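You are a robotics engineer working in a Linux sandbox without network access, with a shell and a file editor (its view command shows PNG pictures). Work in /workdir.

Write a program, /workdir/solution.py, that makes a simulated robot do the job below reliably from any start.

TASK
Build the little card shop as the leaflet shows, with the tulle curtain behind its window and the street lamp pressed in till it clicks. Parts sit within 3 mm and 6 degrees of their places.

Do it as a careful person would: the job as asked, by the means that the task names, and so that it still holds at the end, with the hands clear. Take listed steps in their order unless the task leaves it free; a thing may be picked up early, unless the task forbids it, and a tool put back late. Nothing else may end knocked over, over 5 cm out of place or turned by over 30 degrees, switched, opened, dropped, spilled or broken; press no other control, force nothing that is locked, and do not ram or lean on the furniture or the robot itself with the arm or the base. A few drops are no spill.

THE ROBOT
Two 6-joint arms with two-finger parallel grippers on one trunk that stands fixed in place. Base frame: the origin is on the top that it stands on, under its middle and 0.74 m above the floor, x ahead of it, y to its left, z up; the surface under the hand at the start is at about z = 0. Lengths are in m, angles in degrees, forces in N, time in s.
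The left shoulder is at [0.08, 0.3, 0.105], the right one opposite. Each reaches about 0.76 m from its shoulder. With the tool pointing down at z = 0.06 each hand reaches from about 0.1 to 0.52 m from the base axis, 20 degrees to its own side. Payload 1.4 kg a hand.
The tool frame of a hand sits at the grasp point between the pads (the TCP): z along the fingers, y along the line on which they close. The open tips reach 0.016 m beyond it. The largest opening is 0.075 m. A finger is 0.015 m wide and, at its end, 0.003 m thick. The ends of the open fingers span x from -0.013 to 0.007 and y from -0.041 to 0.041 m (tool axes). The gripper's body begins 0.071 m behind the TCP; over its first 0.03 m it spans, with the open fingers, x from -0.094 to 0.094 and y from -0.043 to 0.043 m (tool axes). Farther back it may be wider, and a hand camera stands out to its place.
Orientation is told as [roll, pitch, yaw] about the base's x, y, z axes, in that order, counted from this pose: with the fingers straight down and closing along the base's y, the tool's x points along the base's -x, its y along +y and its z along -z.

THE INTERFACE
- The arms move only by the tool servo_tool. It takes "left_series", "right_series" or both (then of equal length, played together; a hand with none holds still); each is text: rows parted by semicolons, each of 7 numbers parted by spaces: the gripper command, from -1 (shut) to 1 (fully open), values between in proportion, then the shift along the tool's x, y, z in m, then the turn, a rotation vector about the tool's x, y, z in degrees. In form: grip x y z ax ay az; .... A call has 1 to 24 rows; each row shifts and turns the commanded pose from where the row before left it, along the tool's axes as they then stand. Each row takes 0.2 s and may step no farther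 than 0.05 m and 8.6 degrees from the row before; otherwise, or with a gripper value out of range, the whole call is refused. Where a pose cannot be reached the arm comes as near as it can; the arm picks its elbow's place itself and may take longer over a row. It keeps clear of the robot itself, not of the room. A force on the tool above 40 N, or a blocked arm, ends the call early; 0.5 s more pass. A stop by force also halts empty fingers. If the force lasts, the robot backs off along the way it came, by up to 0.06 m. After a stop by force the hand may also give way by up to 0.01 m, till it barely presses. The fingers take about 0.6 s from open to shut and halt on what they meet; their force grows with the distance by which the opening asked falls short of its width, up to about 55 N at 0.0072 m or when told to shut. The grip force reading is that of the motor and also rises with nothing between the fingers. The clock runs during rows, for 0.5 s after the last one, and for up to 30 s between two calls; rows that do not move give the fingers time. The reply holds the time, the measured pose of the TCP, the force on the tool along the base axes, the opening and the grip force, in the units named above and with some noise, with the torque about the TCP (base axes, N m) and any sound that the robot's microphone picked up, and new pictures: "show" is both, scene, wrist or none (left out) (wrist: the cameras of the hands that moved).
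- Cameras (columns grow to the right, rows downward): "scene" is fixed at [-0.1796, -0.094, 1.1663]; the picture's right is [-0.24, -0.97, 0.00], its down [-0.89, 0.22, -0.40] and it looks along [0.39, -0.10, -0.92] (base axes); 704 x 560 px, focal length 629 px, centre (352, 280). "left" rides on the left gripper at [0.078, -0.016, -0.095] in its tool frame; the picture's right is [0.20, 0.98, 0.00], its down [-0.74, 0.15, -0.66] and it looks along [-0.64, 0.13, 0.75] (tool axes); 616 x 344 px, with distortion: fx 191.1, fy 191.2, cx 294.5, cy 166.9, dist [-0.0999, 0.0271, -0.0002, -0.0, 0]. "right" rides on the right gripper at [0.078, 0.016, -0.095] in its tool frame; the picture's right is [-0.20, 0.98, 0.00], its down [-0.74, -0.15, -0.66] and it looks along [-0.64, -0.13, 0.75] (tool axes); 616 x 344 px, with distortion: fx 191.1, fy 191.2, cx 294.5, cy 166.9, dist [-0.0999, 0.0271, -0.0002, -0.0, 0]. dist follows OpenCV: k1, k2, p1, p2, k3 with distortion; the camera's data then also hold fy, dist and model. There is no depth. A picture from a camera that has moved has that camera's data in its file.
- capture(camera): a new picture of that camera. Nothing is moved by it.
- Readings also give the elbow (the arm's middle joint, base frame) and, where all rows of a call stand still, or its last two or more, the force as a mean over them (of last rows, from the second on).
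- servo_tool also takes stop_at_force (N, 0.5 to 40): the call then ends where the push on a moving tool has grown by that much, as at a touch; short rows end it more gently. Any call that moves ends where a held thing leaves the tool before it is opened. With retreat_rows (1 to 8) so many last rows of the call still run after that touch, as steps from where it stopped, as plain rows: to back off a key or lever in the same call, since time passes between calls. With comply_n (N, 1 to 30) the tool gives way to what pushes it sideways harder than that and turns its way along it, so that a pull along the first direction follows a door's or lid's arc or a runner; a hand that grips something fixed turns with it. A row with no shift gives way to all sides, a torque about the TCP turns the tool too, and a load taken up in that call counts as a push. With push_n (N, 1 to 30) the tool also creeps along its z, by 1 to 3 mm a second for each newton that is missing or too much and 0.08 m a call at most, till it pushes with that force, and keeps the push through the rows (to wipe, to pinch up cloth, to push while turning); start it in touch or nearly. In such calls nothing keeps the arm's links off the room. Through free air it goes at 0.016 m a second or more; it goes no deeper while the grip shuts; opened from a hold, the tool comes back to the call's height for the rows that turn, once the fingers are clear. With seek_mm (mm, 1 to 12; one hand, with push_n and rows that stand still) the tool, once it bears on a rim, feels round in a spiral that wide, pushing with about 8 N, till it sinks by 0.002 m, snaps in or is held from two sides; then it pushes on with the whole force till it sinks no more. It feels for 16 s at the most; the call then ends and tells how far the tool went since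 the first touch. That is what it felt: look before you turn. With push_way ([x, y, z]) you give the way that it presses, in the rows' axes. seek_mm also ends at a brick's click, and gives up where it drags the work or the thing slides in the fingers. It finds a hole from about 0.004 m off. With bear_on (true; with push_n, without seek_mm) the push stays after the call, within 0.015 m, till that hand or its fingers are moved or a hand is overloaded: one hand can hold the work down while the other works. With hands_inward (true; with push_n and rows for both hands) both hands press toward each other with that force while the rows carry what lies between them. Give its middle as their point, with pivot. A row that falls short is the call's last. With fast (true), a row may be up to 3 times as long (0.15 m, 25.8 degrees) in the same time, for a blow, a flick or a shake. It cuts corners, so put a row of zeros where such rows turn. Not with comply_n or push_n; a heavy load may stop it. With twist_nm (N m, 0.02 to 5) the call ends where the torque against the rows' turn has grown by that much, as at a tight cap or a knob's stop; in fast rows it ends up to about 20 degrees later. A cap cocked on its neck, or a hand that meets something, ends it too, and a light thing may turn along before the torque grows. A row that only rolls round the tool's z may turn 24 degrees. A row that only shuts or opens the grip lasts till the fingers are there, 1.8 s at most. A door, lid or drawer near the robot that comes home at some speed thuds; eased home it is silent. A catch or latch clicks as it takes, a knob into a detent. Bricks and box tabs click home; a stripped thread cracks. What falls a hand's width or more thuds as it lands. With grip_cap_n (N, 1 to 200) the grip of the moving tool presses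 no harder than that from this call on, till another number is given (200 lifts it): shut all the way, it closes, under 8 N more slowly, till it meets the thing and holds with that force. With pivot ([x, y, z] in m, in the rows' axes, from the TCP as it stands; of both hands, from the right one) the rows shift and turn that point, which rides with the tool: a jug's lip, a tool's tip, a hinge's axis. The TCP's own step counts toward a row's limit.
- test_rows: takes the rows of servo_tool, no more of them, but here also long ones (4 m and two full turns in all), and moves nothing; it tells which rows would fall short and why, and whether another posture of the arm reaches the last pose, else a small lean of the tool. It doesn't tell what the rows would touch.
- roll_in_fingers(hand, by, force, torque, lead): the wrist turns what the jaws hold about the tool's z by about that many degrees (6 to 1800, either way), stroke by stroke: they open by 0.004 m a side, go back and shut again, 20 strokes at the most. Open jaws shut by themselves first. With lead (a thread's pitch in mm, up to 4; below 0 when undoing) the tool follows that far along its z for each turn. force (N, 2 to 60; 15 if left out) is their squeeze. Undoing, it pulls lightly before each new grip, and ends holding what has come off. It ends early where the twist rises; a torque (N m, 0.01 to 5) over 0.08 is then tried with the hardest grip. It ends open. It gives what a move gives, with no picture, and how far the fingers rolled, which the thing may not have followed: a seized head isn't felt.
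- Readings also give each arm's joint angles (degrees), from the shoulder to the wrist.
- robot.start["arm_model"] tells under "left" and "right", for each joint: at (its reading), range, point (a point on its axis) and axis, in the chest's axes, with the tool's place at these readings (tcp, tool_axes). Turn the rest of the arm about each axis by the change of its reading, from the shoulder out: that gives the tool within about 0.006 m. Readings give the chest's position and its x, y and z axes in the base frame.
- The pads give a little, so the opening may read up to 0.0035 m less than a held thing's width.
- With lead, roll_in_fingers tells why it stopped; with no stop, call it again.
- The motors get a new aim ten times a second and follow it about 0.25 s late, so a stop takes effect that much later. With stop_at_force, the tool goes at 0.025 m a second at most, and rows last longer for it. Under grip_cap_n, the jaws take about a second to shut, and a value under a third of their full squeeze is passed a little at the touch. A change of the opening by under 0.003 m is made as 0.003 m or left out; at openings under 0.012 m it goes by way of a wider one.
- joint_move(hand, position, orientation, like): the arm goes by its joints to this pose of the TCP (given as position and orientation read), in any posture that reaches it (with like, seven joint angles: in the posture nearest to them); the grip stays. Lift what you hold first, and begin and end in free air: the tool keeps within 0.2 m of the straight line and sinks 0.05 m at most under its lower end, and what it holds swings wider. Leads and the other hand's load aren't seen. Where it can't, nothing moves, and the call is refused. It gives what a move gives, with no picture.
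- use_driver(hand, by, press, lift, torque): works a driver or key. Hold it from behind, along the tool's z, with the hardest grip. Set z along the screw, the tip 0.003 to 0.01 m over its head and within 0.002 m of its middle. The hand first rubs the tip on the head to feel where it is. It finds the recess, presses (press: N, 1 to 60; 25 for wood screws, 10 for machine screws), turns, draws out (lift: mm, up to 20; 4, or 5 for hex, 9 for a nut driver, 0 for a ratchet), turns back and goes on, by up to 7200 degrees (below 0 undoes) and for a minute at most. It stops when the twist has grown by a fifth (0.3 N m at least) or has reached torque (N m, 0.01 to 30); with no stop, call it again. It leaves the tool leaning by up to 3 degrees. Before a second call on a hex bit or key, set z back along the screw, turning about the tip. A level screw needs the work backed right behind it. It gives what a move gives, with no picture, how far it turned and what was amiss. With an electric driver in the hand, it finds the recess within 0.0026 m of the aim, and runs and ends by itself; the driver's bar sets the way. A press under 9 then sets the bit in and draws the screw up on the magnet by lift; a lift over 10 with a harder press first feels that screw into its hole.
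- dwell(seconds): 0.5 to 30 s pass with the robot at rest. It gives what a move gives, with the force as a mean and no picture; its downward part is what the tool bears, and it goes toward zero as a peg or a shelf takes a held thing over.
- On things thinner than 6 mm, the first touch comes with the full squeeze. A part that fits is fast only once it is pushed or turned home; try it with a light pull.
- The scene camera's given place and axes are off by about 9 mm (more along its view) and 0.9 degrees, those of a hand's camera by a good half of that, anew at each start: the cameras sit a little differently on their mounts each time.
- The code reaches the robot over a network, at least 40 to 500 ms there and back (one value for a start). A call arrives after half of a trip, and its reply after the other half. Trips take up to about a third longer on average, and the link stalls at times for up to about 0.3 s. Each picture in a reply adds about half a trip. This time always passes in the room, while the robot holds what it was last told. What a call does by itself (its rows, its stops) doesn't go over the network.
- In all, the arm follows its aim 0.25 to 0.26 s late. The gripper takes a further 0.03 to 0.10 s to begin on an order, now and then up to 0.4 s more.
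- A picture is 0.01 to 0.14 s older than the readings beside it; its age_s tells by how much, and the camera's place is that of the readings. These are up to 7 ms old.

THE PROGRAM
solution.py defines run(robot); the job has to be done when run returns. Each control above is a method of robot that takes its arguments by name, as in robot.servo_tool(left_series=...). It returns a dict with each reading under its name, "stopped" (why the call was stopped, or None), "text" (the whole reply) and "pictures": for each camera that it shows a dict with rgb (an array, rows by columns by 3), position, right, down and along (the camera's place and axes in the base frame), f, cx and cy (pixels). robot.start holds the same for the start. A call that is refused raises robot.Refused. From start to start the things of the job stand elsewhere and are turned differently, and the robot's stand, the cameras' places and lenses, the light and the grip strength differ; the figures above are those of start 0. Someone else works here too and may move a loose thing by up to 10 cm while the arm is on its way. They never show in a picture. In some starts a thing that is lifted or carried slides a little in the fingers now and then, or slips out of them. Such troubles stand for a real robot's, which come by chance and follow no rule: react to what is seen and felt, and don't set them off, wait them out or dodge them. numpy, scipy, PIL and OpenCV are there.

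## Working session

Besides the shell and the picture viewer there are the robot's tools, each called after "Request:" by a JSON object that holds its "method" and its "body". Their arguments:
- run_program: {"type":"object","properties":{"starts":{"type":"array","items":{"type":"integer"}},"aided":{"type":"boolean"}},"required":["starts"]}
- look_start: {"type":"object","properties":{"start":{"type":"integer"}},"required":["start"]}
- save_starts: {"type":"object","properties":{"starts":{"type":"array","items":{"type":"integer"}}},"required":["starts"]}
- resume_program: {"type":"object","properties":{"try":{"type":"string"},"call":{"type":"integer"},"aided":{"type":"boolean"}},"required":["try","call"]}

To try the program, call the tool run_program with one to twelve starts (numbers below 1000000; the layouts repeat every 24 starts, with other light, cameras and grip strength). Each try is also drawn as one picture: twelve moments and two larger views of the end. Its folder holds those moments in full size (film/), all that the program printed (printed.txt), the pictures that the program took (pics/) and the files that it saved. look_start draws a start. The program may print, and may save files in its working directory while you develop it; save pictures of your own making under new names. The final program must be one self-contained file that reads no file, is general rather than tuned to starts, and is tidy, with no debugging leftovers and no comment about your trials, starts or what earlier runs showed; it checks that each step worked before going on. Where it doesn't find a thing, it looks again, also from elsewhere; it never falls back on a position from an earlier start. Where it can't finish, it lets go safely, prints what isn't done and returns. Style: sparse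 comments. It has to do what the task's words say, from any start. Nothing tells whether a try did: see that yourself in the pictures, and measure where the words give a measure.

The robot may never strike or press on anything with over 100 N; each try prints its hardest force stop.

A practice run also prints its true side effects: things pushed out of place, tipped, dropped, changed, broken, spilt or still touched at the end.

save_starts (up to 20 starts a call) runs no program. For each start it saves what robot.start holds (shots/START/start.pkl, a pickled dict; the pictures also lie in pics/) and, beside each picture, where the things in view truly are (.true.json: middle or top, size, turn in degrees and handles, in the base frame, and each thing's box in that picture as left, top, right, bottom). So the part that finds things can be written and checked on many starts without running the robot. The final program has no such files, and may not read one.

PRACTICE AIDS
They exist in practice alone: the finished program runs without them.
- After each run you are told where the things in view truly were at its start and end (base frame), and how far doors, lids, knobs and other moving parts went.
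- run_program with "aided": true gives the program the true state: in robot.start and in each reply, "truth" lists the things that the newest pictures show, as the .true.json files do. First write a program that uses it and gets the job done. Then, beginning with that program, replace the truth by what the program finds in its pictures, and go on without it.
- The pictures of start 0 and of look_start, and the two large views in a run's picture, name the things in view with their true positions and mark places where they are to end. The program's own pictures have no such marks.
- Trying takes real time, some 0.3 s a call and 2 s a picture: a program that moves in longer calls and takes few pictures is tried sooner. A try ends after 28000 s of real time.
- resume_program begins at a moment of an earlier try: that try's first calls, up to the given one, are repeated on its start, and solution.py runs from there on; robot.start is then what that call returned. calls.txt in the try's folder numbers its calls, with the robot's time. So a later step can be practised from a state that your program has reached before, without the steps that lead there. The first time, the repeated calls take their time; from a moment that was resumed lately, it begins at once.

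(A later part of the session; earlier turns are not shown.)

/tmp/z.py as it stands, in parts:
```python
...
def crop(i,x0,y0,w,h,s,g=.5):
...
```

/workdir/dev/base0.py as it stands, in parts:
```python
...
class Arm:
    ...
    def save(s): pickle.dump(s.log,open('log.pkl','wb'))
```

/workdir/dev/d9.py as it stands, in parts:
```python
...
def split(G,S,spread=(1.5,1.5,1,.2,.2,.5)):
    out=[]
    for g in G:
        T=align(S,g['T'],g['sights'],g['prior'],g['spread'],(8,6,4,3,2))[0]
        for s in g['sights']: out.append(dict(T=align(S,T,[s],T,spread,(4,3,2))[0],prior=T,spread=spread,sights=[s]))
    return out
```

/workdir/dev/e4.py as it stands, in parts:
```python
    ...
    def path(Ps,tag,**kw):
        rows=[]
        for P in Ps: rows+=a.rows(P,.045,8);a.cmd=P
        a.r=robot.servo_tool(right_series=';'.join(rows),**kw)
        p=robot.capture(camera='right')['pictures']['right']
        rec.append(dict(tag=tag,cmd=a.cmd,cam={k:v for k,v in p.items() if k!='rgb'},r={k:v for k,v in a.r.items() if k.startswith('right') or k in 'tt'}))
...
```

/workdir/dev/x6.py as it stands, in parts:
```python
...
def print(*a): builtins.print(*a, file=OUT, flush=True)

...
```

View /workdir/runs/081_start173/film.png

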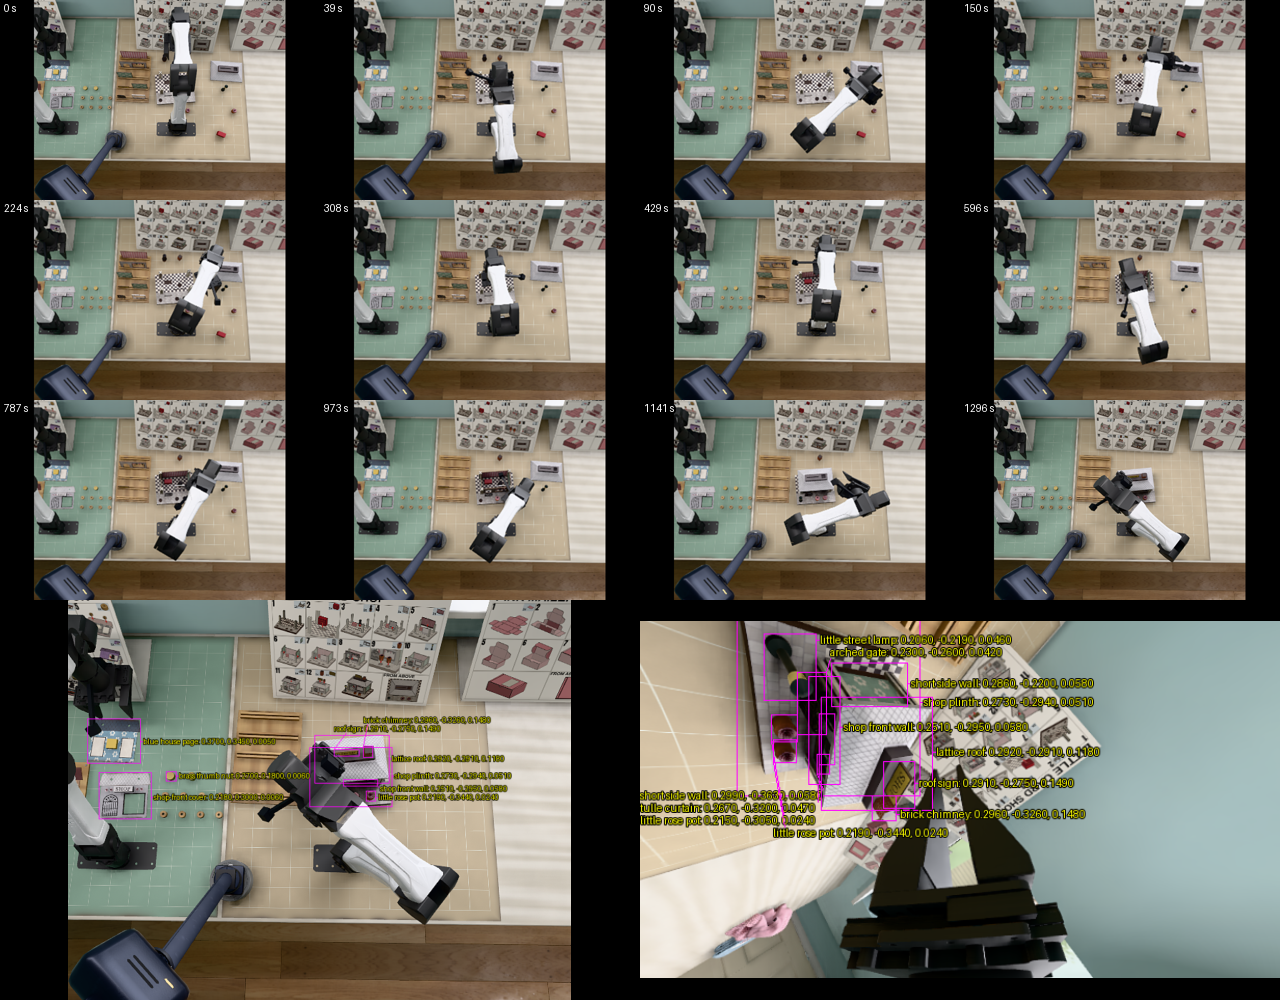

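```bash
cd /workdir && python3 - <<'E'
import glob
from PIL import Image, ImageDraw
W=Image.new('RGB',(1232,344*2+420))
for i,s in enumerate((173,176,178,190)):
    f=sorted(glob.glob(f'runs/081_start{s}/pics/*right*.png')+glob.glob(f'runs/081_start{s}/pics/*right*.jpg'))
    print(s,len(f),f[-2:])
    im=Image.open(f[-2]).convert('RGB').resize((616,344)); ImageDraw.Draw(im).text((5,5),str(s),fill='yellow')
    W.paste(im,(616*(i%2),344*(i//2)))
for i,s in enumerate((173,178)):
    f=sorted(glob.glob(f'runs/081_start{s}/film/*.png'))[9]
    im=Image.open(f).convert('RGB'); print(f,im.size)
    im=im.crop((300,150,520,300)).resize((616,420),Image.LANCZOS); ImageDraw.Draw(im).text((5,5),str(s),fill='yellow')
    W.paste(im,(616*i,688))
W.save('v/ways_round.png')
E
```

```text
173 209 ['runs/081_start173/pics/900_right.png', 'runs/081_start173/pics/903_right.png']
176 233 ['runs/081_start176/pics/995_right.png', 'runs/081_start176/pics/998_right.png']
178 173 ['runs/081_start178/pics/753_right.png', 'runs/081_start178/pics/755_right.png']
190 233 ['runs/081_start190/pics/996_right.png', 'runs/081_start190/pics/998_right.png']
runs/081_start173/film/09_973s.png (640, 400)
runs/081_start178/film/09_794s.png (640, 400)
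```

View /workdir/v/ways_round.png

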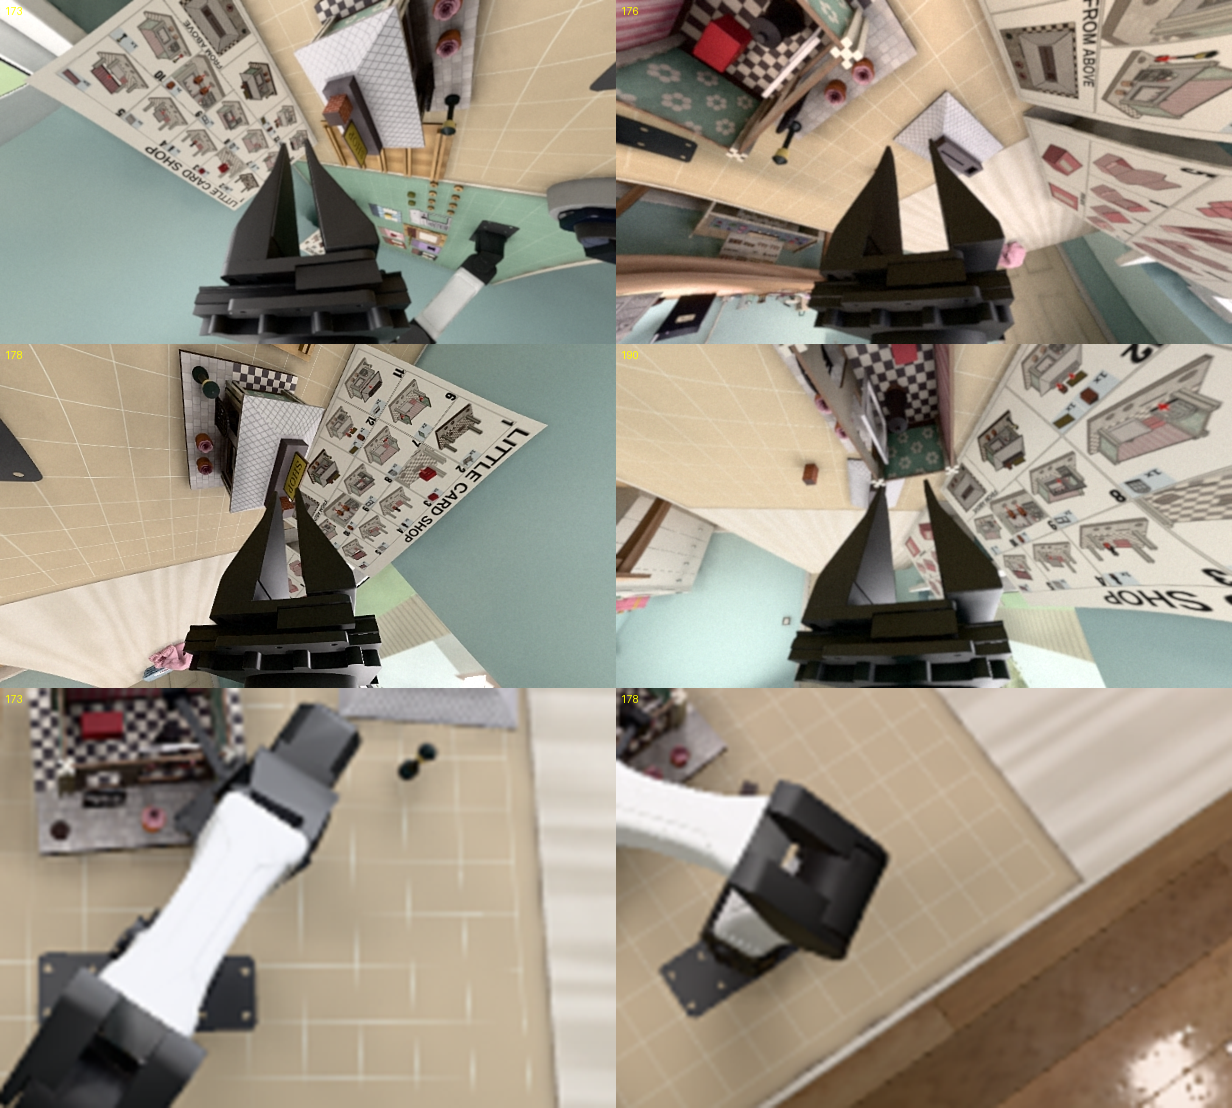

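```bash
cd /workdir && python3 - <<'E'
import glob,os
from PIL import Image, ImageDraw
def pics(d): return sorted(glob.glob(f'runs/{d}/pics/*right*.png'),key=lambda p:int(os.path.basename(p).split('_')[0]))
L=[('176',pics('081_start176')[-1]),('176',pics('081_start176')[-2]),('190',pics('081_start190')[-1]),('171',pics('075_start171')[-1])]
for s in (173,178):
    p=pics(f'081_start{s}')
    L+=[(str(s),p[int(len(p)*k)]) for k in (.56,.62)]
W=Image.new('RGB',(1232,344*4))
for i,(s,f) in enumerate(L):
    im=Image.open(f).convert('RGB').resize((616,344)); ImageDraw.Draw(im).text((5,5),s+' '+os.path.basename(f),fill='yellow')
    W.paste(im,(616*(i%2),344*(i//2)))
W.save('v/ways_round2.png')
E
```

```text
(no output)
```

View /workdir/v/ways_round2.png

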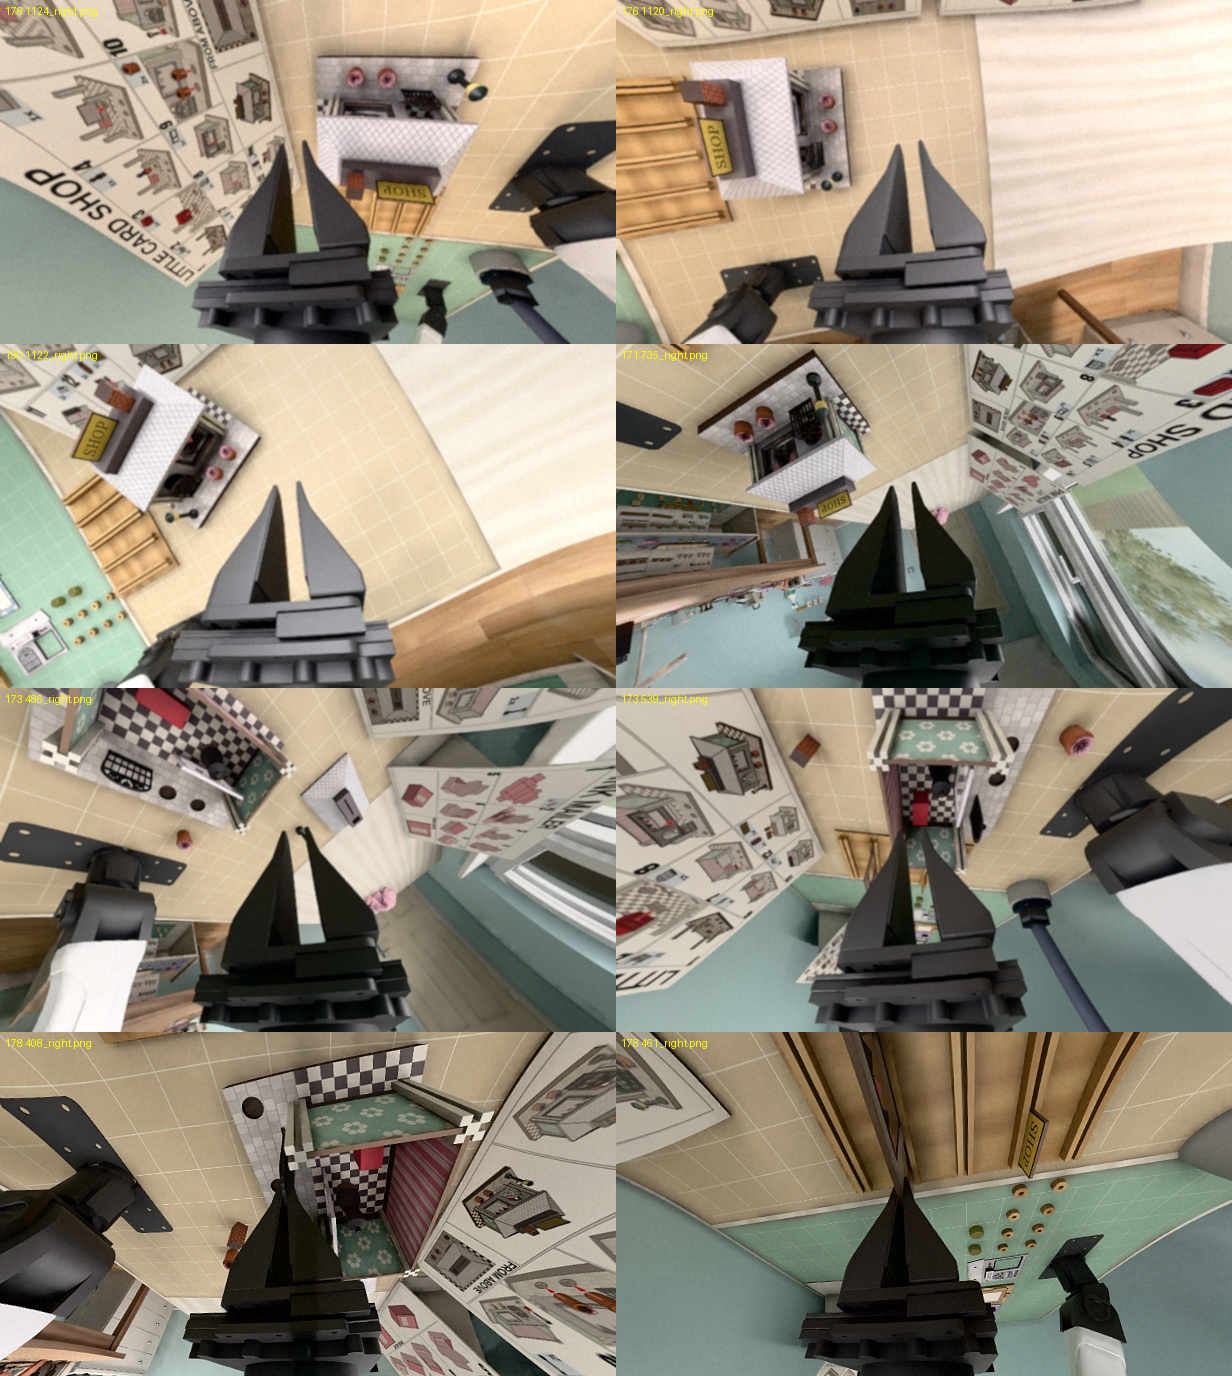

